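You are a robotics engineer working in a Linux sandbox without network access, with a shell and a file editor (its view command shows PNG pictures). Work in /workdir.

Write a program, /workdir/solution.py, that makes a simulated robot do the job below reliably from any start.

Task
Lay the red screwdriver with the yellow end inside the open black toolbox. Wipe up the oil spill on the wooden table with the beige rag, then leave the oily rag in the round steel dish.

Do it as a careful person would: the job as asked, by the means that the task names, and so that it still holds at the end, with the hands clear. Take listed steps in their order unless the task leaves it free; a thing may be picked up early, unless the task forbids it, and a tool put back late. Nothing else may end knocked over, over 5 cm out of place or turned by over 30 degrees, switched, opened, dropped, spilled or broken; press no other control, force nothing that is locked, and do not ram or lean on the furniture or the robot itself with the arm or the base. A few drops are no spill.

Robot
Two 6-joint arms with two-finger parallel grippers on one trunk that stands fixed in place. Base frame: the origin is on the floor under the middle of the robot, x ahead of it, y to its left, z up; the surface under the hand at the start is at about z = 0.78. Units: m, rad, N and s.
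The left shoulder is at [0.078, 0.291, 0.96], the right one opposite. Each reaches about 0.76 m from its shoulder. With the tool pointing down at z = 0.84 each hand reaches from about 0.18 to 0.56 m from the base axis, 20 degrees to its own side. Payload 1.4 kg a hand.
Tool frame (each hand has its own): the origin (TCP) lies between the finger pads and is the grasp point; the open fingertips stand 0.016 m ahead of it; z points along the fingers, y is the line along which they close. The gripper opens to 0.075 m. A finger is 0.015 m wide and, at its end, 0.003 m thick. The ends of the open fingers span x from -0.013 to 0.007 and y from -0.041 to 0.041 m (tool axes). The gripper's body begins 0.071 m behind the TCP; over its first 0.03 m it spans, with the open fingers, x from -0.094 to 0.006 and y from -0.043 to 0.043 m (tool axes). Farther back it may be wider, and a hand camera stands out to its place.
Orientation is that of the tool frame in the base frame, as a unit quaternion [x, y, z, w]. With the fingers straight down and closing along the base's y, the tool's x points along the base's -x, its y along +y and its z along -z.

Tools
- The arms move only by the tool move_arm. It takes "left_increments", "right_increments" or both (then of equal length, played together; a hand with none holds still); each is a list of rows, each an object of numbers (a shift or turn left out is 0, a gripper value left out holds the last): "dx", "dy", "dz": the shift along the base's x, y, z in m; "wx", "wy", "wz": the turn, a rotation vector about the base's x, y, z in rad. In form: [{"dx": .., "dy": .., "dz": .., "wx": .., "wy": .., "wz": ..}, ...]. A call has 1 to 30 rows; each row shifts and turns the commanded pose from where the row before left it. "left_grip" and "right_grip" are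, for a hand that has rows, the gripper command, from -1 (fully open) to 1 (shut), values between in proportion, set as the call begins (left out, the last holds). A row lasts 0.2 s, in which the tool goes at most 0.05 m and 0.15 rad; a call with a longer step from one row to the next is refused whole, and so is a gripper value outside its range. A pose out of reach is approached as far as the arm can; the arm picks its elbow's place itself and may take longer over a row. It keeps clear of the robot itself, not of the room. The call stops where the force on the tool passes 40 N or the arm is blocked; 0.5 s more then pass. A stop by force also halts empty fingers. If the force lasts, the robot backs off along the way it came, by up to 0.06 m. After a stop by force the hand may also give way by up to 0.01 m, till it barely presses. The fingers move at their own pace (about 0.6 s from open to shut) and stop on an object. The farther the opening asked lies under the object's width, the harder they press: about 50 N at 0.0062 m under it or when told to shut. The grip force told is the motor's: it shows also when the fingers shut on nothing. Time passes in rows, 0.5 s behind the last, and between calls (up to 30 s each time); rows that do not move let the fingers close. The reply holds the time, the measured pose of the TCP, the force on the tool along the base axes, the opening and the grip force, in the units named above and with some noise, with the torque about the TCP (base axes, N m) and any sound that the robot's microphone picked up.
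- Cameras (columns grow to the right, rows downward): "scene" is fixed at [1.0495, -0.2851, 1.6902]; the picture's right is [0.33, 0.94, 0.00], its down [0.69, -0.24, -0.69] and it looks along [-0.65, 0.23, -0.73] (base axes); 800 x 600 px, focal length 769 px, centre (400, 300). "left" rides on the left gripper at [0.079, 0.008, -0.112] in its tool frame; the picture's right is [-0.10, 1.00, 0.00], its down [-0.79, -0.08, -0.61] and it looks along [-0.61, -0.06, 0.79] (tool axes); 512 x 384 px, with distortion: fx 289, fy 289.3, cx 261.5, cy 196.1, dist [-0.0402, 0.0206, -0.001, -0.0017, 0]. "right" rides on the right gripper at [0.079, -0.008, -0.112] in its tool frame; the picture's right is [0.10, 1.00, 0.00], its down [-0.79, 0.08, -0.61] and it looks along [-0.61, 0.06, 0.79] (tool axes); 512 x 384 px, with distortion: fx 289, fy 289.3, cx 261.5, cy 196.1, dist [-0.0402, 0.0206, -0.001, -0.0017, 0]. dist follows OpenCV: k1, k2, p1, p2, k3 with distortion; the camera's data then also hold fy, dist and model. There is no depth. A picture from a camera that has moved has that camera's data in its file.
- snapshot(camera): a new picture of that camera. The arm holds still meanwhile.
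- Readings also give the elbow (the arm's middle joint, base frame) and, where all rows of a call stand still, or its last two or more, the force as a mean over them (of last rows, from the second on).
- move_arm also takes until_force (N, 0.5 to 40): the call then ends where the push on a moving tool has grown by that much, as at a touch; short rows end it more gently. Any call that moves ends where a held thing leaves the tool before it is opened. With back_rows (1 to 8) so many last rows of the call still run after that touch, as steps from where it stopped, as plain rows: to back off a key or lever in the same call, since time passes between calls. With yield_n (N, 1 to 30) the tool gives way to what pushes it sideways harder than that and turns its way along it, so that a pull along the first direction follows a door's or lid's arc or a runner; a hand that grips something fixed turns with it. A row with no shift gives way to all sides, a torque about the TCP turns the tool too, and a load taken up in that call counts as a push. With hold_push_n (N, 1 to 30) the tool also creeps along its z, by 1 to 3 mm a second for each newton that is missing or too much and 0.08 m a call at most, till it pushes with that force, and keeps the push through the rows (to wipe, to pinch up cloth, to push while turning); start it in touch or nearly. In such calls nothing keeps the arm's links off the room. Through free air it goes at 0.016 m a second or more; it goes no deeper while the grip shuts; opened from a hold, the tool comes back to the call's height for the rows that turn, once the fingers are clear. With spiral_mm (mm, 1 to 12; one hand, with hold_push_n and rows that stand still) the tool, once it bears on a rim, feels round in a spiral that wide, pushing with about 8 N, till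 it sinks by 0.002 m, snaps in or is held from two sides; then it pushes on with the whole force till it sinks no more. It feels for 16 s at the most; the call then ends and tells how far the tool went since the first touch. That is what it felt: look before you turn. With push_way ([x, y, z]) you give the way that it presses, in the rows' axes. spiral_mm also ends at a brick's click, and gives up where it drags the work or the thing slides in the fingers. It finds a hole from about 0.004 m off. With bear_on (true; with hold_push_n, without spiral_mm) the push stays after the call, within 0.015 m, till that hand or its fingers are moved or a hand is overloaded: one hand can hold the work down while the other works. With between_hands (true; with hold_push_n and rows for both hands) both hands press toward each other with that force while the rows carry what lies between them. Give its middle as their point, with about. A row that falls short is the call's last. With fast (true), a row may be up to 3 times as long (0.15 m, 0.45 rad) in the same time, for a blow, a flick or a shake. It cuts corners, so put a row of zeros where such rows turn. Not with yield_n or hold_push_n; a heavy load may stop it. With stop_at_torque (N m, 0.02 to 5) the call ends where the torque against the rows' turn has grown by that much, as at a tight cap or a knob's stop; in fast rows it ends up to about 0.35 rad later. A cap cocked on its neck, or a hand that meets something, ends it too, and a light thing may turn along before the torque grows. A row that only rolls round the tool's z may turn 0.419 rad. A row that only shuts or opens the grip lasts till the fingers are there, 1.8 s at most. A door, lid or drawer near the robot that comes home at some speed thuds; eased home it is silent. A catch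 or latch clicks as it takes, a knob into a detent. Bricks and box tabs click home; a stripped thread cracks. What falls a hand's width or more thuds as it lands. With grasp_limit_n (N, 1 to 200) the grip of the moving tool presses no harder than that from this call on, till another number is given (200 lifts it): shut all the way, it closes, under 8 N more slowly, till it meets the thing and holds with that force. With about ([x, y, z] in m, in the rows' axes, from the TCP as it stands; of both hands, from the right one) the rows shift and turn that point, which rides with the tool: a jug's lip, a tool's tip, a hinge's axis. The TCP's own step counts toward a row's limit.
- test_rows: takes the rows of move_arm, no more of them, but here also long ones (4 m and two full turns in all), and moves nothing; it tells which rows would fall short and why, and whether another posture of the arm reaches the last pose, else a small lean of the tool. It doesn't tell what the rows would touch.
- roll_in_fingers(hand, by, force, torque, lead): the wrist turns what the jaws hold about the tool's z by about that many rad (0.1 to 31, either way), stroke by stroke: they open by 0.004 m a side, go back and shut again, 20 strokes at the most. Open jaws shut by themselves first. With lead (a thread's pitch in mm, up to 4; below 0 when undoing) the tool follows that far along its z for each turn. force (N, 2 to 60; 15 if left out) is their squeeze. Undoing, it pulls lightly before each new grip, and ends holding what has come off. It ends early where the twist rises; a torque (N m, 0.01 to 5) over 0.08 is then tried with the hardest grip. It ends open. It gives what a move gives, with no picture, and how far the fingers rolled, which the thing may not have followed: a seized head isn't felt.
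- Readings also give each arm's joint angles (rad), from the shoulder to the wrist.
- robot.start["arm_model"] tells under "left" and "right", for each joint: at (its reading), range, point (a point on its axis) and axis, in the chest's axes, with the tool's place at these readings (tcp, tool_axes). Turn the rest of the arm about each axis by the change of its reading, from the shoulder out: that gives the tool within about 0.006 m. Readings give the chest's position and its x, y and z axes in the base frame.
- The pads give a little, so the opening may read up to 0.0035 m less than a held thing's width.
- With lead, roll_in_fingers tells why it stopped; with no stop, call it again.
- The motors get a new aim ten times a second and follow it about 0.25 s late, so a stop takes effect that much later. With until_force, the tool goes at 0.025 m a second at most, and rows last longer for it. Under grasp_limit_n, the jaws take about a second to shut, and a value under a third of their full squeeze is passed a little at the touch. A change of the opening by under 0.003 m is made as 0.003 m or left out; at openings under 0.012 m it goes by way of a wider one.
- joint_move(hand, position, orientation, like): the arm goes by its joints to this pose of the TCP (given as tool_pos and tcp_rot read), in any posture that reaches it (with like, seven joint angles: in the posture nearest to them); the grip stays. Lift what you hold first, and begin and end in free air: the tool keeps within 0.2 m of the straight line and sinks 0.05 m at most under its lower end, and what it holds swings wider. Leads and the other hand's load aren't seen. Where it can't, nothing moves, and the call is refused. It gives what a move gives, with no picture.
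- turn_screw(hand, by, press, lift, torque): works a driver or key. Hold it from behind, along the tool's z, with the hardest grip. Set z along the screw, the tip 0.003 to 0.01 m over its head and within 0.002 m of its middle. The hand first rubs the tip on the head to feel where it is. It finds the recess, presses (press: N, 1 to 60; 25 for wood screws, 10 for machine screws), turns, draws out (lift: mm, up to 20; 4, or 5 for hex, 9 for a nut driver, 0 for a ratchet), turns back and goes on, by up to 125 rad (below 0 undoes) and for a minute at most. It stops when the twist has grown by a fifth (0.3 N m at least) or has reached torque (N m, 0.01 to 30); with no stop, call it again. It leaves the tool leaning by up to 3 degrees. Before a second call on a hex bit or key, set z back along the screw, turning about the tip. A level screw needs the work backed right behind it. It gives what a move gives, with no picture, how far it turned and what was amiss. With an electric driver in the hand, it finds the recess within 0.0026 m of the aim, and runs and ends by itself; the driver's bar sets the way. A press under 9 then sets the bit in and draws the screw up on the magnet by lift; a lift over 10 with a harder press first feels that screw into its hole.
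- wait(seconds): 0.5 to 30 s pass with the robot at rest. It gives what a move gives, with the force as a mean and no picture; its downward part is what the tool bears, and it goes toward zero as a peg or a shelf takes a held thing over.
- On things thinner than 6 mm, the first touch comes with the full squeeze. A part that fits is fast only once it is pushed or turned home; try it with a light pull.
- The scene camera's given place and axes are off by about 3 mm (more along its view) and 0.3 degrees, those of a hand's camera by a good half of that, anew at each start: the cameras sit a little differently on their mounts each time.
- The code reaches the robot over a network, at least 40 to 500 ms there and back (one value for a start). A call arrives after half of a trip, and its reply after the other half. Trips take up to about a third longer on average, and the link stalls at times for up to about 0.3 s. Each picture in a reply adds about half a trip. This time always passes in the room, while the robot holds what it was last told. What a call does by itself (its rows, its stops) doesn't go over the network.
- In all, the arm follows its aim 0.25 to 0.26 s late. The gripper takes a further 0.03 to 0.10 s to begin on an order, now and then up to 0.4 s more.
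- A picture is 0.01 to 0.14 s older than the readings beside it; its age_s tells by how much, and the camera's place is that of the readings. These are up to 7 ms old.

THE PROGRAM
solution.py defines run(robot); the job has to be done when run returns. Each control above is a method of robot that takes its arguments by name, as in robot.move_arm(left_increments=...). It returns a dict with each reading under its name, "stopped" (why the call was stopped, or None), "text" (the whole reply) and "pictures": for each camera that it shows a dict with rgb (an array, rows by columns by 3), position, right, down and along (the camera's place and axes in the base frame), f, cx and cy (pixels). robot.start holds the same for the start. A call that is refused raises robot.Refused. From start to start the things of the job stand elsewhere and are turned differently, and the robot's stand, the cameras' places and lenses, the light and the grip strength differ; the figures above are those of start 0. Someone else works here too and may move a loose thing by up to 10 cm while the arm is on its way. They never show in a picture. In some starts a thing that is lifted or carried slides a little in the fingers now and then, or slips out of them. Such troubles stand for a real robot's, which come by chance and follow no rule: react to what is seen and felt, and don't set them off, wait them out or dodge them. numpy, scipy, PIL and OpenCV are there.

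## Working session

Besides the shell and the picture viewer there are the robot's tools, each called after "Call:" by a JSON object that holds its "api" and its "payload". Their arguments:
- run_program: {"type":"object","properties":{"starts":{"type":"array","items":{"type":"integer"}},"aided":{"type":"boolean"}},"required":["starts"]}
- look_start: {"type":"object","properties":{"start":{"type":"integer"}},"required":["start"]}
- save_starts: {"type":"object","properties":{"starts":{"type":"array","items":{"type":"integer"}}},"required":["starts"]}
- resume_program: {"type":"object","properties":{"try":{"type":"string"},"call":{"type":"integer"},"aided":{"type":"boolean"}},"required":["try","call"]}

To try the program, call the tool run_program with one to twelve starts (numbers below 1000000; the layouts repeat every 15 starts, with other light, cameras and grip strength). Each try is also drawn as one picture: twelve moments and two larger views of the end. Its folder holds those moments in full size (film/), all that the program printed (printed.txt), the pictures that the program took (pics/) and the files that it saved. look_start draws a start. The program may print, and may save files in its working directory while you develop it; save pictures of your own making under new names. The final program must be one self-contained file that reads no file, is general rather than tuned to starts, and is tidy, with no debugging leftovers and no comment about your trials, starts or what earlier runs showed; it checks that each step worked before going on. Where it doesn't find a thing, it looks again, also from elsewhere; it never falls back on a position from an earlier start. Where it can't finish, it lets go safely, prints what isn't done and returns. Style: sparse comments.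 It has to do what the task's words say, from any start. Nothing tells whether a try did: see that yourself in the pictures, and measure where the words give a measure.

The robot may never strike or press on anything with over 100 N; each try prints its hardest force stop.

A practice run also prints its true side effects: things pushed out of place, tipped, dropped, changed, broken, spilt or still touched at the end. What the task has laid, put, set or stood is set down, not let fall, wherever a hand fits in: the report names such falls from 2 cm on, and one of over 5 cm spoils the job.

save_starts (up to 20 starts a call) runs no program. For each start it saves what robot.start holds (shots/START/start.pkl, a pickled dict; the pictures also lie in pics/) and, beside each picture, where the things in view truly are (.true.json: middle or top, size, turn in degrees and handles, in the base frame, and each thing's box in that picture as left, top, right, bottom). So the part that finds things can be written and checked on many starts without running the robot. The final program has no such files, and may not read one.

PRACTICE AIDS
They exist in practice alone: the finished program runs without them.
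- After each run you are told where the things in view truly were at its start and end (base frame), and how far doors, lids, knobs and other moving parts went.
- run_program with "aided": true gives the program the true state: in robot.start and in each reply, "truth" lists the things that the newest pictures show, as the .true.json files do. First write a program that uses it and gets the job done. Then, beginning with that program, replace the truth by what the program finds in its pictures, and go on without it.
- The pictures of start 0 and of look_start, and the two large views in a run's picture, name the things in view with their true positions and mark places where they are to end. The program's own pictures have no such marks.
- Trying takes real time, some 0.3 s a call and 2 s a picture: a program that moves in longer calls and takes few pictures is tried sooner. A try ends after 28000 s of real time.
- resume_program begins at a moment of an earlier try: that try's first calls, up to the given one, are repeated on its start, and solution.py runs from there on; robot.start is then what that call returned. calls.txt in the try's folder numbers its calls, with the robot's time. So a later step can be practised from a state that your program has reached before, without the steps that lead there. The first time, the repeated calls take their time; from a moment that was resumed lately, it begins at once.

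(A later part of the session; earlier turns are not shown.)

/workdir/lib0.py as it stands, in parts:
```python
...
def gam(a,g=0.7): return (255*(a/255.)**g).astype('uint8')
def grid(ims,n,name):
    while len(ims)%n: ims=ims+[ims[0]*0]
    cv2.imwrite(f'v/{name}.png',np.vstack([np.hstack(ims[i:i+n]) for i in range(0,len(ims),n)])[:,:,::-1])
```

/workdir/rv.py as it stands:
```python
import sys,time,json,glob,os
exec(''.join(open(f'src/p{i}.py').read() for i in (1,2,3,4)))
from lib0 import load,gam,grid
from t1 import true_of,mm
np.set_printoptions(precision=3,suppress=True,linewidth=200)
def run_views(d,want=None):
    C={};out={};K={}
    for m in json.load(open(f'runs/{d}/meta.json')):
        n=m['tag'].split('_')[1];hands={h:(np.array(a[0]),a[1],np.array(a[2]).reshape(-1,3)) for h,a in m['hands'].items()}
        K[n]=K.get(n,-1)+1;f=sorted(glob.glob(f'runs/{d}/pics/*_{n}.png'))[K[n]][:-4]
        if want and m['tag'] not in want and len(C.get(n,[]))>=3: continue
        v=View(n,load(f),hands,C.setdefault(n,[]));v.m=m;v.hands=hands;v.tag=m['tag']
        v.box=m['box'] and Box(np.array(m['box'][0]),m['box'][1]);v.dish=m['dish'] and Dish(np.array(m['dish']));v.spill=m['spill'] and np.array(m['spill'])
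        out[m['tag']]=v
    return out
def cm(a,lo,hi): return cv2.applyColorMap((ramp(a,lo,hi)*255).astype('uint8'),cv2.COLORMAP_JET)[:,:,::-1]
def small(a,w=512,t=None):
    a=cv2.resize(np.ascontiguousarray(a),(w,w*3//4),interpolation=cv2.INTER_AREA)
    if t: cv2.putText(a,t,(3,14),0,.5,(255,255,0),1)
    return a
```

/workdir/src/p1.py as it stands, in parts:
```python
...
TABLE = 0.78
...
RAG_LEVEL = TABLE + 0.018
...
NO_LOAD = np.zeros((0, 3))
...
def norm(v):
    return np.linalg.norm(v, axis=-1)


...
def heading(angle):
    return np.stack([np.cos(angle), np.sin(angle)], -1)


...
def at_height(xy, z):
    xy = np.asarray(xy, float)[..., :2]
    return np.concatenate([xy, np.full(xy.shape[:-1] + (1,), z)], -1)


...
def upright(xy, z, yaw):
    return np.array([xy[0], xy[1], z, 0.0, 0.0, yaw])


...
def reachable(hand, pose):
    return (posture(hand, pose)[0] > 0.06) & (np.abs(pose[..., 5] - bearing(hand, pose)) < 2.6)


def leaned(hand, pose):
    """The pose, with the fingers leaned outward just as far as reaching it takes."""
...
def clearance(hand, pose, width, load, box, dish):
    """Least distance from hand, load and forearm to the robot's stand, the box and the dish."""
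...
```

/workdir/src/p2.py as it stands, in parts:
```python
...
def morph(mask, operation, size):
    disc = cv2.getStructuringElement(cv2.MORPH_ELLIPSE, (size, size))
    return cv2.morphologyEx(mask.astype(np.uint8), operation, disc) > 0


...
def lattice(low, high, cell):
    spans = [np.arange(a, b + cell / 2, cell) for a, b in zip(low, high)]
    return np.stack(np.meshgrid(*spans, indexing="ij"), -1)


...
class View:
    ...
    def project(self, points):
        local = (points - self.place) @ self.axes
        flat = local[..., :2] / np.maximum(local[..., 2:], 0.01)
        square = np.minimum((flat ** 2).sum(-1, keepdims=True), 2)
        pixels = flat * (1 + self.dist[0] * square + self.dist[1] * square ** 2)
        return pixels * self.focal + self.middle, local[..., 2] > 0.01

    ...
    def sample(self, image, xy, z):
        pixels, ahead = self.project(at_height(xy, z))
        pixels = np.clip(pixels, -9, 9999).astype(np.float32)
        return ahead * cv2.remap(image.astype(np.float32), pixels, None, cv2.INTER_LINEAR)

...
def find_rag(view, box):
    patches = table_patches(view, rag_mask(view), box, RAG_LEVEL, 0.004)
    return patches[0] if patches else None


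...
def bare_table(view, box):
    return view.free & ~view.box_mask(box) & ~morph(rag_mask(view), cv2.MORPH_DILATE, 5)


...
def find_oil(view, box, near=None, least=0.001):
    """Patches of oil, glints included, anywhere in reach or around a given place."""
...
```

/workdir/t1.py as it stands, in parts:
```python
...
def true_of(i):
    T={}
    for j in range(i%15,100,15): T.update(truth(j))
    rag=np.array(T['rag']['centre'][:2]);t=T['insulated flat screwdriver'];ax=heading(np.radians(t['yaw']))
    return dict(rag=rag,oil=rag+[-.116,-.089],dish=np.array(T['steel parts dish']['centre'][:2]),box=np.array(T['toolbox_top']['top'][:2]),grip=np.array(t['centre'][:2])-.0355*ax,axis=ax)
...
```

```bash
cd /workdir && grep "stopped in" runs/015_start23/log.txt | cut -c130-400; sed -n '/overhang 073/,$p' runs/015_start23/log.txt | grep -v "find_\|== locate\|truth rag" | cut -c1-135 | grep -B4 "truth steel" | head -60; echo "#### 19"; sed -n '/== take_driver/,/== withdraw/p' runs/015_start19/log.txt | cut -c1-175; echo "### 24"; sed -n '/== wipe/,/== lay_rag/p' runs/015_start24/log.txt | grep -v truth | cut -c1-150
```

```text
row 7 (left hand): the force on the tool changed by as much as was asked; the commanded pose now lies on the row's line, as far along as the tool got ["stopped in row 7 (left hand): the force on the tool changed by as much as was asked; the commanded pose now lies on the
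83 t131.2 l n4 to [ 0.293  0.154  0.87  -0.011 -0.017 -0.558] err [-4.  7. -4.] F [-0.3, 0.8, -5.9] w 0.009 gap -0.003  
84 t132.4 l n3 to [ 0.293  0.154  0.975  0.     0.    -0.558] err [ 1.  6. -5.] F [-0.5, -0.4, -6.5] w 0.009 gap 0.032  
== lay_rag
85 t133.8 l n4 to [ 0.393  0.227  0.975  0.     0.    -0.771] err [-1.  3. -1.] F [-9.7, 2.6, -7.2] w 0.009 gap 0.137  
      truth steel parts dish [0.355, 0.178, 0.933] 82.0 23 
88 t137.0 l n11 to [ 0.143 -0.031  0.975  0.     0.    -0.771] err [1. 6. 1.] F [-1.1, 2.4, -5.7] w 0.009 gap 0.109  
      truth steel parts dish [0.088, -0.09, 0.934] 81.0 21 
91 t140.4 l n12 to [ 0.4    0.291  0.975  0.     0.    -0.771] err [0. 7. 1.] F [-4.1, -0.1, -4.5] w 0.009 gap 0.109  
      truth steel parts dish [0.363, 0.25, 0.934] 82.0 24 
      truth steel parts dish [0.363, 0.249, 0.934] 82.0 24 
96 t143.5 l n7 to [ 0.316  0.093  0.975  0.014  0.014 -0.8  ] err [ 2.  3. -1.] F [-1.3, 1.6, -3.7] w 0.009 gap 0.119  
      truth steel parts dish [0.272, 0.039, 0.933] 79.0 22 
98 t150.3 l n30 to [ 0.261  0.093  0.82   0.014  0.014 -0.8  ] err [27. 12. 30.] F [8.1, 5.3, 16.1] w 0.0093 gap 0.021  
99 t152.5 l n4 to [ 0.261  0.093  0.82   0.014  0.014 -0.8  ] err [17.  8.  7.] F [7.5, 1.7, 0.5] w 0.0412 gap 0.019  
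100 t153.9 l n4 to [ 0.261  0.093  0.91   0.014  0.014 -0.8  ] err [0. 6. 1.] F [-1.5, 3.0, -3.4] w 0.0384 gap 0.019  
101 t154.9 l n2 to [ 0.232  0.122  0.952 -0.014 -0.014 -0.8  ] err [ 2. -0.  5.] F [2.7, -1.6, 0.4] w 0.075 gap 0.073  
      truth steel parts dish [0.237, 0.054, 0.801] 58.0 0 
--
133 t205.1 l n4 to [ 0.266  0.112  0.87  -0.013 -0.015 -0.74 ] err [10. -0. -3.] F [3.7, -0.8, -6.5] w 0.0096 gap -0.005  
134 t206.3 l n3 to [ 0.266  0.112  0.975  0.     0.    -0.74 ] err [ 4.  6. -4.] F [-0.4, 0.9, -5.9] w 0.0096 gap 0.032  
== lay_rag
135 t207.7 l n4 to [ 0.372  0.173  0.975  0.     0.    -0.95 ] err [1. 3. 4.] F [-6.8, 3.1, -6.4] w 0.0096 gap 0.137  
      truth steel parts dish [0.325, 0.135, 0.931] 39.0 26 
138 t210.8 l n11 to [ 0.08  -0.037  0.975  0.     0.    -0.95 ] err [ 3.  3. -0.] F [-1.1, 7.7, -6.5] w 0.0096 gap 0.109  
      truth steel parts dish [0.015, -0.085, 0.926] 38.0 23 
141 t214.2 l n12 to [ 0.39   0.234  0.975  0.     0.    -0.95 ] err [2. 7. 1.] F [-9.2, 3.5, -7.0] w 0.0096 gap 0.109  
      truth steel parts dish [0.345, 0.205, 0.928] 38.0 27 
      truth steel parts dish [0.345, 0.204, 0.929] 38.0 27 
146 t217.1 l n5 to [ 0.316  0.093  0.975  0.014  0.014 -0.8  ] err [1. 8. 3.] F [-1.5, 1.2, -4.2] w 0.0096 gap 0.119  
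      truth steel parts dish [0.269, 0.049, 0.931] 45.0 24 
148 t223.8 l n30 to [ 0.261  0.093  0.82   0.014  0.014 -0.8  ] err [33. 14. 32.] F [6.7, 4.6, 13.8] w 0.0102 gap 0.021  
149 t225.5 l n4 to [ 0.261  0.093  0.82   0.014  0.014 -0.8  ] err [21. 12. 10.] F [4.8, 2.1, 1.7] w 0.0384 gap 0.019  
150 t227.4 l n4 to [ 0.261  0.093  0.91   0.014  0.014 -0.8  ] err [0. 5. 2.] F [0.0, 0.7, -2.8] w 0.0384 gap 0.019  
151 t228.4 l n2 to [ 0.232  0.122  0.952 -0.014 -0.014 -0.8  ] err [4. 1. 7.] F [3.1, -1.4, -0.7] w 0.075 gap 0.073  
      truth steel parts dish [0.243, 0.069, 0.802] 30.0 1 
#### 19
== take_driver
16 t23.7 r n16 to [ 0.337 -0.324  0.862 -0.142 -0.312  1.749] err [2. 1. 2.] F [-0.8, -0.5, 1.4] w 0.0561 gap 0.016  
      find_driver 017_right -> Driver(centre=array([ 0.343, -0.344]), axis=array([-0.201,  0.98 ])) (0.0s)
18 t27.3 r n14 to [ 0.335 -0.319  0.797 -0.142 -0.312  1.749] err [2. 1. 8.] F [-3.1, 0.7, 12.0] w 0.0561 gap 0.016  
20 t28.3 r n4 to [ 0.335 -0.319  0.797 -0.142 -0.312  1.749] err [3. 1. 6.] F [0.7, 1.2, -0.3] w 0.0417 gap 0.017 stopped in row 1 (right hand): the force on the tool passed i
== stow_driver
== locate
      truth insulated flat screwdriver [0.335, -0.306, 0.792] 102.0 0 
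      find_driver 021_scene -> Driver(centre=array([ 0.329, -0.326]), axis=None) (0.0s)
22 t30.0 r n4 to [ 0.338 -0.319  0.869 -0.148 -0.317  1.746] err [-5. -1. -4.] F [0.3, 1.4, -1.8] w 0.0417 gap 0.019  
23 t34.0 r n17 to [ 0.295 -0.323  0.952 -0.002 -0.02  -0.096] err [-4.  0. -2.] F [-0.4, -0.6, -1.2] w 0.0747 gap 0.006  
      find_driver 024_right -> Driver(centre=array([ 0.345, -0.35 ]), axis=array([-0.202,  0.979])) (0.0s)
== take_driver
25 t37.6 r n13 to [ 0.336 -0.321  0.862 -0.444 -0.353 -1.439] err [-0.  0.  1.] F [-0.6, -1.4, 2.9] w 0.0558 gap 0.017  
      find_driver 026_right -> Driver(centre=array([ 0.352, -0.361]), axis=array([-0.209,  0.978])) (0.0s)
27 t38.9 r n1 to [ 0.343 -0.333  0.862 -0.442 -0.356 -1.432] err [-3.  1. -1.] F [-0.3, 0.4, 0.3] w 0.0558 gap 0.010  
      find_driver 028_right -> Driver(centre=array([ 0.351, -0.362]), axis=array([-0.201,  0.98 ])) (0.0s)
29 t42.5 r n14 to [ 0.342 -0.334  0.797 -0.442 -0.356 -1.432] err [ 1. -0.  9.] F [-4.7, 3.3, 14.6] w 0.0558 gap 0.010  
31 t44.3 r n4 to [ 0.342 -0.334  0.797 -0.442 -0.356 -1.432] err [-11.  -2.   4.] F [-6.5, 2.0, 14.9] w 0.0255 gap 0.023  
32 t45.6 r n3 to [ 0.327 -0.334  0.862 -0.442 -0.356 -1.432] err [-7. -0. -5.] F [0.1, 1.3, -3.5] w 0.0255 gap 0.022  
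== lay_driver
33 t48.0 r n8 to [ 0.462 -0.359  0.985 -0.533 -0.006 -1.517] err [-2.  3.  1.] F [-5.0, 0.6, -2.4] w 0.0255 gap 0.030  
      truth insulated flat screwdriver [0.456, -0.327, 0.975] 93.0 14 
      find_box  -> Box(centre=array([ 0.528, -0.336]), yaw=np.float64(0.0)) (1.7s)
      refit_near_rim 034_right -> Box(centre=array([ 0.534, -0.336]), yaw=np.float64(0.0)) (0.0s)
36 t51.9 r n4 to [ 0.467 -0.359  0.865 -0.503  0.192 -1.517] err [-2.  1.  3.] F [-7.2, 0.4, -0.5] w 0.0255 gap 0.031  
37 t55.4 r n14 to [ 0.467 -0.359  0.8   -0.503  0.192 -1.517] err [1. 1. 7.] F [-2.4, 0.9, 2.3] w 0.0255 gap 0.024  
38 t57.0 r n4 to [ 0.467 -0.359  0.8   -0.503  0.192 -1.517] err [1. 1. 7.] F [-1.4, -0.2, 1.3] w 0.0405 gap 0.020  
39 t58.4 r n4 to [ 0.467 -0.359  0.865 -0.503  0.192 -1.517] err [-4.  1. -6.] F [1.6, 0.7, -3.7] w 0.0405 gap 0.020  
      truth insulated flat screwdriver [0.459, -0.329, 0.796] 89.0 0 
      find_driver 040_right -> Driver(centre=array([ 0.459, -0.392]), axis=array([0.05 , 0.999])) (0.0s)
== withdraw
### 24
== wipe
45 t65.4 l n3 to [ 0.546  0.207  0.942 -0.071 -0.373 -0.188] err [ 1.  3. -6.] F [12.4, -2.3, 3.0] w 0.0074 gap 0.137  
46 t67.4 l n7 to [ 0.546  0.207  0.792 -0.071 -0.373 -0.188] err [ 7.  1. 15.] F [-2.2, 0.6, 4.1] w 0.0076 gap 0.030  
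47 t74.0 l n30 to [ 0.566  0.148  0.792 -0.071 -0.373 -0.188] err [-1.  1. 11.] F [-11.4, 2.6, 2.4] w 0.0076 gap 0.012  
48 t80.6 l n30 to [ 0.58   0.168  0.792 -0.071 -0.373 -0.188] err [12. -8. 12.] F [9.3, -3.4, 2.2] w 0.0076 gap 0.027  
49 t87.2 l n30 to [ 0.543  0.246  0.792 -0.071 -0.373 -0.188] err [18. -5. 11.] F [7.3, -2.0, 1.9] w 0.0076 gap 0.009  
50 t90.0 l n11 to [ 0.546  0.207  0.792 -0.071 -0.373 -0.188] err [16. 10. 11.] F [7.2, 0.6, 2.8] w 0.0076 gap 0.014  
51 t91.4 l n4 to [ 0.546  0.207  0.857 -0.071 -0.373 -0.188] err [ -3.   6. -11.] F [1.4, 0.7, -2.2] w 0.0074 gap 0.030  
52 t92.8 l n4 to [ 0.546  0.207  0.975 -0.06  -0.314 -0.188] err [-0.  4.  4.] F [-10.2, 2.6, -4.5] w 0.0074 gap 0.092  
53 t94.4 l n5 to [ 0.535  0.372  0.975  0.039 -0.257 -0.198] err [-1.  0.  1.] F [0.4, 0.5, -0.1] w 0.0074 gap 0.156  
      find_oil 054_left -> [] (0.1s)
      find_oil 055_scene -> [Patch([0.543 0.25 ] 2.0 True) Patch([0.486 0.285] 0.7 True)] (0.1s)
      find_dish 056_scene -> Dish(centre=array([0.384, 0.248])) (0.0s)
== wipe
57 t96.5 l n4 to [ 0.541  0.251  0.942 -0.02  -0.199 -0.101] err [-2. -1.  0.] F [-9.7, 0.6, -4.2] w 0.0074 gap 0.127  
58 t98.5 l n7 to [ 0.541  0.251  0.792 -0.014 -0.139 -0.101] err [ 2.  0. 14.] F [0.4, -1.4, 5.8] w 0.0076 gap 0.054  
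59 t103.7 l n23 to [ 0.541  0.251  0.792 -0.014 -0.139 -0.101] err [11.  3. 13.] F [10.0, 0.4, 3.6] w 0.0076 gap 0.041  
60 t105.1 l n4 to [ 0.541  0.251  0.857 -0.014 -0.139 -0.101] err [ -1.   2. -12.] F [0.2, 0.6, -2.5] w 0.0074 gap 0.054  
61 t106.5 l n4 to [ 0.541  0.251  0.975 -0.028 -0.279 -0.101] err [-0.  2. -4.] F [10.5, -0.6, 2.3] w 0.0074 gap 0.077  
62 t108.0 l n4 to [ 0.535  0.372  0.975  0.039 -0.257 -0.198] err [ 2. -0.  5.] F [0.1, 0.6, 0.1] w 0.0074 gap 0.156  
      find_oil 063_left -> [] (0.1s)
      find_oil 064_scene -> [Patch([0.476 0.275] 1.0 True) Patch([0.55  0.245] 0.9 True)] (0.2s)
      find_dish 065_scene -> Dish(centre=array([0.384, 0.248])) (0.0s)
== wipe
66 t110.2 l n4 to [ 0.547  0.246  0.942 -0.026 -0.239 -0.11 ] err [-2.  0.  5.] F [-13.2, 1.4, -5.5] w 0.0074 gap 0.132  
67 t112.2 l n7 to [ 0.547  0.246  0.792 -0.02  -0.179 -0.11 ] err [ 3. -1. 13.] F [1.7, 0.1, 4.6] w 0.0076 gap 0.050  
68 t117.0 l n21 to [ 0.547  0.246  0.792 -0.02  -0.179 -0.11 ] err [12.  2. 13.] F [10.0, -0.5, 4.0] w 0.0076 gap 0.047  
69 t118.4 l n4 to [ 0.547  0.246  0.857 -0.02  -0.179 -0.11 ] err [ -1.   3. -11.] F [-1.1, 1.0, -2.6] w 0.0074 gap 0.050  
70 t119.8 l n4 to [ 0.547  0.246  0.975 -0.033 -0.298 -0.11 ] err [ 0.  3. -5.] F [-5.6, 0.2, -4.7] w 0.0074 gap 0.084  
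71 t121.2 l n4 to [ 0.535  0.372  0.975  0.039 -0.257 -0.198] err [ 1. -3. -2.] F [-6.6, -0.3, -3.3] w 0.0074 gap 0.158  
      find_oil 072_left -> [] (0.1s)
      find_oil 073_scene -> [Patch([0.535 0.26 ] 0.6 True)] (0.1s)
== lay_rag
```

```bash
cd /workdir && cat > a.py <<'E'
from rv import *
ims=[]
for d,tags in (('015_start24',['054_left','055_scene','064_scene']),('015_start22',['056_left','057_scene','062_scene']),('015_start23',['062_left','063_scene','068_scene'])):
    V=run_views(d,tags)
    for t in tags:
        v=V[t];im=gam(v.rgb).copy()
        b=bare_table(v,v.box);im[b^morph(b,cv2.MORPH_ERODE,2)]=(0,255,255)
        for p in find_oil(v,v.box,v.spill,6e-5):
            cv2.circle(im,tuple(v.project(at_height(p.centre,TABLE))[0].astype(int).tolist()),8,(255,0,0),1)
        for q in v.project(at_height(v.spill+.042*heading(np.arange(20)*.314),TABLE))[0]: cv2.circle(im,tuple(q.astype(int).tolist()),1,(255,255,0),-1)
        if 'scene' in t:
            c=v.project(at_height(v.spill,TABLE+.1))[0];im=cv2.getRectSubPix(im,(340,255),(float(c[0]),float(c[1])))
        ims.append(small(im,480,d+t))
grid(ims,3,'a')
E
python3 a.py; head -5 runs/015_start22/calls.txt; grep -n "" runs/015_start22/calls.txt | sed -n 55,62p | cut -c1-150; cat src/x3.py | head -20
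```

```text
1 2.9 s move_arm
2 4.9 s move_arm
3 6.1 s move_arm
4 8.1 s move_arm
5 8.2 s snapshot
55:55 95.9 s move_arm
56:56 95.9 s snapshot
57:57 96.1 s snapshot
58:58 98.0 s move_arm
59:59 98.0 s snapshot
60:60 98.2 s snapshot
61:61 100.0 s move_arm
62:62 100.1 s snapshot
def run(robot):
    def snap(*cs):
        for c in cs:
            r=robot.snapshot(camera=c)
        for t in r['truth']:
            if t['name'] in('rag',): print('   ',t['centre'],[(round(float(np.hypot(*(np.array(c)-dish)[:2])),3),c[2]) for c in t['corners']],t['top_z'])
    dish=np.array([0.341,0.198,0])
    L=Arm(robot,'left');h='left'
    R=lean(h,dish+[0.05,0,0.95])
    L.go(dish+[0.05,0,0.945],R)
    P=[]
    for i in range(1,31):
        t=i/30;r=0.055*min(1,(1-t)/0.4);a=t*2*np.pi*3
        P.append((dish+[r*np.cos(a),r*np.sin(a),0.945-0.11*t],R))
    L.play(P[:15]);snap('scene')
    L.play(P[15:]);snap('left','scene')
    L.go(dish+[0,0,0.82],R,step=0.008)
    L.hold(3,grip=-.2)
    L.go(dish+[-0.03,0,0.95],R,step=0.03);snap('left','scene')
```

View /workdir/v/a.png

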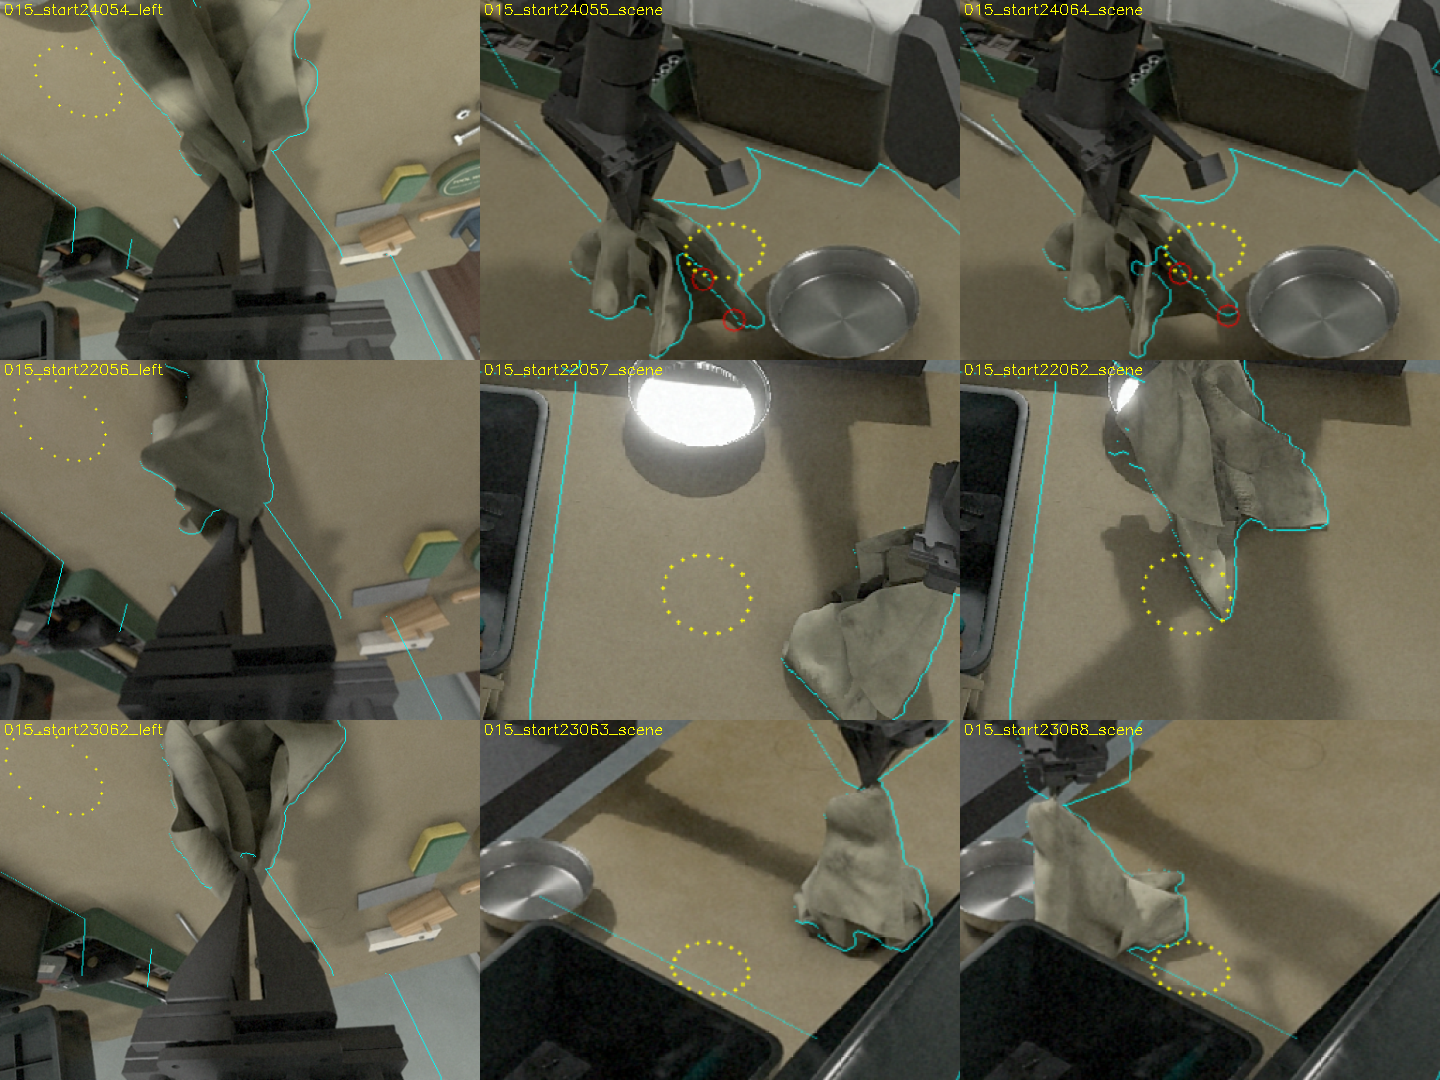

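```bash
cd /workdir && cat > a.py <<'E'
from rv import *
for r in (.12,.16,.2,.25,.3,.35,.4,.45,.5):
    P=np.array([upright((.06+r,.3),z,0) for z in (.82,.95,1,1.03,1.06,1.09,1.12,1.15)]);Q=leaned('left',P)
    print(r,-Q[:,4],reachable('left',Q)*1,clearance('left',Q,.005,NO_LOAD,None,None))
import re
for d in sorted(glob.glob('runs/01[45]_*')):
    s=open(d+'/log.txt').read();i=int(d.split('start')[1]);T=true_of(i%15)
    s=s[s.index('== take_rag'):]
    m=re.search(r'n4 to \[(.*?)\] err \[(.*?)\] F (.*?) w (0.0[01]\d*)',s);p=np.array(m[1].split(),float)
    z=re.search(r'truth rag \[\S+ \S+ (0.[89]\d*)\]',s[m.end():])[1]
    print(d,np.round((p[:2]-T['rag'])*1000),p[3:],m[2],m[3],m[4],z)
E
python3 a.py
```

```text
0.12 [-0.   -0.    0.02  0.26  0.44  0.58  0.7   0.82] [1 1 1 1 1 1 1 1] [-0.04   0.047  0.064  0.069  0.082  0.103  0.128  0.146]
0.16 [-0.   -0.   -0.    0.12  0.3   0.44  0.58  0.7 ] [1 1 1 1 1 1 1 1] [0.    0.051 0.099 0.106 0.116 0.132 0.15  0.163]
0.2 [-0.   -0.   -0.    0.08  0.22  0.36  0.5   0.62] [1 1 1 1 1 1 1 1] [0.04  0.072 0.113 0.13  0.14  0.151 0.162 0.175]
0.25 [-0.   -0.   -0.    0.06  0.2   0.32  0.44  0.56] [1 1 1 1 1 1 1 1] [0.087 0.11  0.142 0.157 0.162 0.171 0.181 0.192]
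0.3 [-0.   -0.   -0.    0.08  0.2   0.32  0.42  0.54] [1 1 1 1 1 1 1 1] [0.122 0.155 0.18  0.187 0.191 0.196 0.206 0.215]
0.35 [-0.   -0.    0.04  0.14  0.24  0.34  0.44  0.54] [1 1 1 1 1 1 1 1] [0.137 0.201 0.216 0.217 0.221 0.226 0.234 0.242]
0.4 [-0.   -0.    0.14  0.22  0.32  0.4   0.5   0.6 ] [1 1 1 1 1 1 1 1] [0.137 0.249 0.246 0.248 0.25  0.256 0.261 0.267]
0.45 [-0.    0.12  0.24  0.32  0.4   0.5   0.58  0.7 ] [1 1 1 1 1 1 1 1] [0.137 0.256 0.28  0.28  0.282 0.284 0.29  0.293]
0.5 [0.1  0.3  0.4  0.48 0.56 0.64 0.74 0.82] [1 1 1 1 1 1 1 1] [0.128 0.236 0.274 0.294 0.31  0.313 0.316 0.323]
runs/014_start0 [-12.  12.] [-0.097 -0.368 -0.257]  6. -4. 16. [-1.5, -0.1, 3.2] 0.0076 0.927
runs/014_start12 [14. 15.] [ 0.003 -0.18   0.015]  6.  2. 13. [1.4, 0.2, 3.2] 0.0077 0.901
runs/014_start13 [-20.  24.] [-0.034 -0.659 -0.052]  7. -2. 12. [0.0, 0.0, 0.8] 0.0025 0.884
runs/014_start5 [3. 0.] [-0.004 -0.34  -0.011]  6.  0. 11. [1.9, -1.2, 1.1] 0.0059 0.893
runs/015_start16 [15.  0.] [-0.004 -0.42  -0.01 ]  9.  3. 17. [5.4, -0.3, 5.1] 0.0079 0.902
runs/015_start17 [15.  9.] [-0.034 -0.419 -0.082] 10. -1. 13. [1.2, -1.2, 2.5] 0.0038 0.889
runs/015_start18 [15.  0.] [-0.004 -0.42  -0.01 ]  7.  2. 14. [-4.2, 0.3, 1.3] 0.0059 0.889
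runs/015_start19 [-10.  -5.] [-0.033 -0.298 -0.111]  8. -1. 14. [-3.9, 1.1, 2.5] 0.0066 0.918
runs/015_start21 [ 1. 12.] [-0.104 -0.407 -0.251]  4. -4. 11. [-6.5, 1.1, 1.5] 0.0075 0.908
runs/015_start22 [14.  1.] [-0.002 -0.18  -0.011]  5.  1. 13. [-2.1, 0.2, 2.2] 0.0069 0.872
runs/015_start23 [-31.  18.] [-0.102 -0.612 -0.165]  2. -1. 11. [-0.8, -1.2, 2.2] 0.0022 0.851
runs/015_start24 [-9.  1.] [-0.005 -0.5   -0.01 ]  8.  0. 12. [2.1, -0.5, 2.1] 0.0077 0.915
runs/015_start25 [15. -5.] [-0.044 -0.418 -0.106] 10.  1. 17. [1.8, 0.0, 3.4] 0.0052 0.875
runs/015_start26 [-11.   4.] [-0.063 -0.334 -0.185]  8. -3. 15. [-0.6, 0.6, 3.7] 0.007 0.915
runs/015_start29 [ 4. 10.] [-0.044 -0.578 -0.077] 10. -1. 15. [-4.0, -0.1, 1.5] 0.0057 0.914
```

```bash
cd /workdir && cat > a.py <<'E'
from rv import *
import re
ims=[]
for d in sorted(glob.glob('runs/01[45]_*')):
    s=open(d+'/log.txt').read();i=int(d.split('start')[1]);T=true_of(i%15)
    t=re.search(r'find_rag (\d+_left)',s)[1];v=run_views(d[5:],[t])[t];r=find_rag(v,v.box)
    c=r.centre
    out=[]
    for sg in (.035,.05,.065):
        c=r.centre
        for _ in range(30):
            w=np.exp(-norm(r.points-c)**2/2/sg**2);c=w@r.points/w.sum()
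        out.append(np.round((c-T['rag'])*1000))
    print(d,np.round((r.centre-T['rag'])*1000),*out)
    if i in(0,22,13):
        g=lattice(T['rag']-.16,T['rag']+.16,.32/383);im=np.stack([v.sample(gam(v.rgb)[...,k],g,RAG_LEVEL) for k in range(3)],-1).astype('uint8')[:384,:384]
        im=np.ascontiguousarray(im);cv2.drawMarker(im,(192,192),(255,0,0));ims+=[small(gam(v.rgb),512,d),np.pad(im,((0,0),(0,128),(0,0)))]
grid(ims[::2]+ims[1::2],3,'a')
E
python3 a.py
```

```text
runs/014_start0 [-9. 12.] [-7. 14.] [-8. 13.] [-9. 12.]
runs/014_start12 [18. 10.] [18. 14.] [18. 12.] [18. 11.]
runs/014_start13 [10. 11.] [15. 14.] [13. 12.] [12. 11.]
runs/014_start5 [ 3. -0.] [6. 3.] [4. 1.] [4. 1.]
runs/015_start16 [23. -3.] [27. -0.] [26. -2.] [25. -2.]
runs/015_start17 [19.  5.] [22.  8.] [21.  7.] [20.  6.]
runs/015_start18 [20.  1.] [24.  4.] [23.  3.] [22.  2.]
runs/015_start19 [-8.  0.] [-5.  3.] [-7.  2.] [-7.  1.]
runs/015_start21 [5. 4.] [7. 7.] [5. 5.] [5. 5.]
runs/015_start22 [19.  6.] [21.  7.] [21.  6.] [20.  6.]
runs/015_start23 [-20.  13.] [-17.  12.] [-18.  12.] [-19.  12.]
runs/015_start24 [2. 4.] [9. 6.] [6. 5.] [4. 5.]
runs/015_start25 [24. -8.] [27. -5.] [26. -6.] [25. -7.]
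runs/015_start26 [ 0. 10.] [ 2. 12.] [ 1. 11.] [ 1. 10.]
runs/015_start29 [15.  3.] [19.  7.] [17.  5.] [16.  4.]
```

View /workdir/v/a.png

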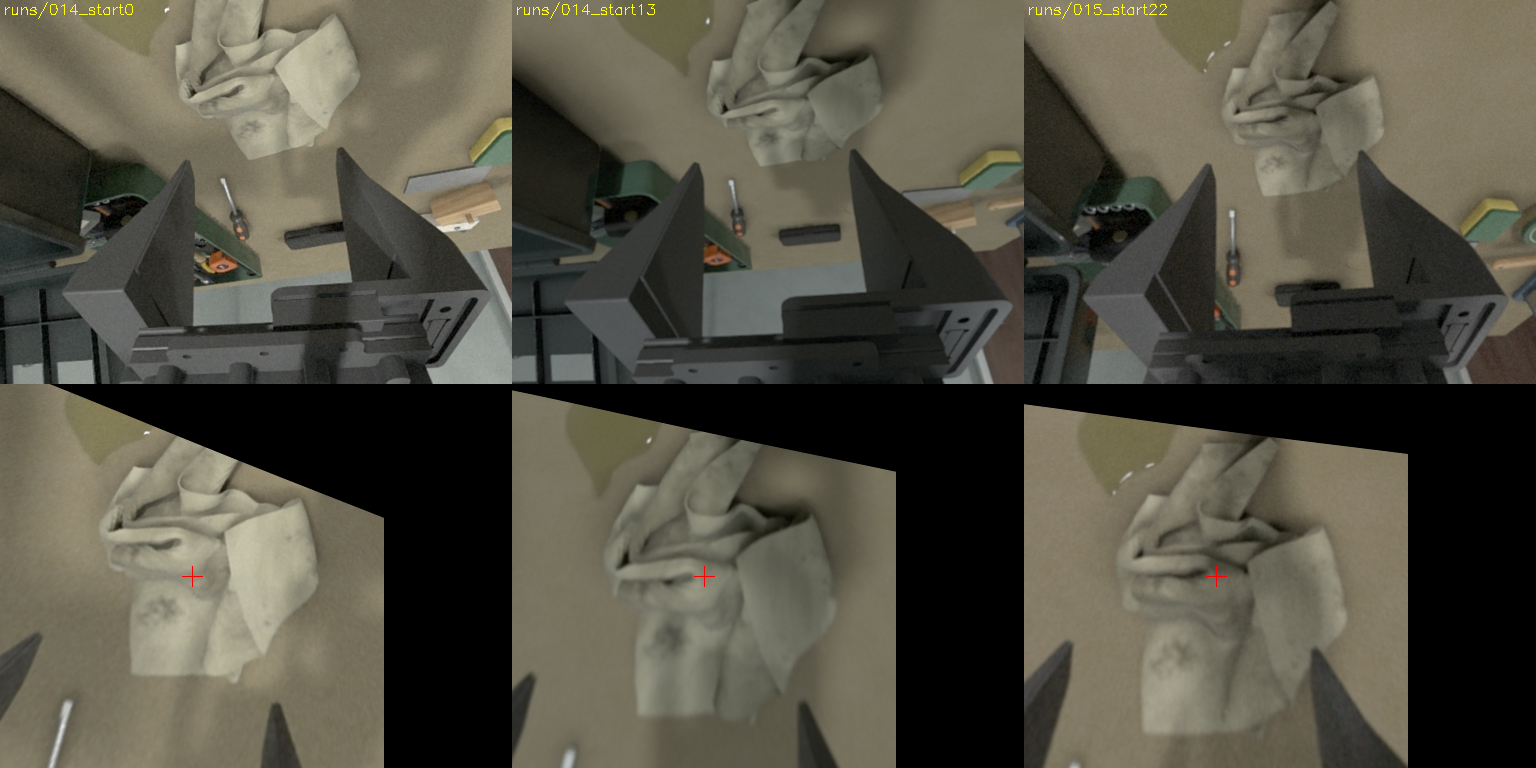

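```bash
cd /workdir && cat > a.py <<'E'
from rv import *
import re
A=[]
for d in sorted(glob.glob('runs/01[45]_*')):
    s=open(d+'/log.txt').read();i=int(d.split('start')[1]);T=true_of(i%15)
    f=lambda m:np.array(m.split(','),float)
    sc=f(re.search(r'find_dish \d+_scene -> Dish\(centre=array\(\[(.*?)\]',s)[1]);h=f(re.search(r'find_dish \d+_left -> Dish\(centre=array\(\[(.*?)\]',s)[1])
    r=f(re.findall(r'truth rag \[(.*?)\]',s[:s.index('overhang')])[-1])[:2]
    print(d,*(np.round((x-T['dish'])*1000) for x in (sc,h,r)))
E
python3 a.py
```

```text
runs/014_start0 [ 2. -3.] [-6. 13.] [-13.   5.]
runs/014_start12 [ 4. -3.] [2. 3.] [-12.  -6.]
runs/014_start13 [-4. -2.] [-2.  2.] [-11.  -4.]
runs/014_start5 [ 1. -6.] [-7.  0.] [-17.  -1.]
runs/015_start16 [-14.   0.] [ 4. -4.] [ -2. -14.]
runs/015_start17 [ 2. -2.] [ 2. -2.] [-12.  12.]
runs/015_start18 [2. 8.] [ 0. -8.] [-13.  10.]
runs/015_start19 [-3.  4.] [-9.  6.] [-7. -4.]
runs/015_start21 [  7. -10.] [-3.  0.] [-7. -8.]
runs/015_start22 [  2. -45.] [4. 9.] [44. 33.]Traceback (most recent call last):
  File "/workdir/a.py", line 7, in <module>
    sc=f(re.search(r'find_dish \d+_scene -> Dish\(centre=array\(\[(.*?)\]',s)[1]);h=f(re.search(r'find_dish \d+_left -> Dish\(centre=array\(\[(.*?)\]',s)[1])
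         ~~~~~~~~~~~~~~~~~~~~~~~~~~~~~~~~~~~~~~~~~~~~~~~~~~~~~~~~~~~~~~~~~~~~^^^
TypeError: 'NoneType' object is not subscriptable
```

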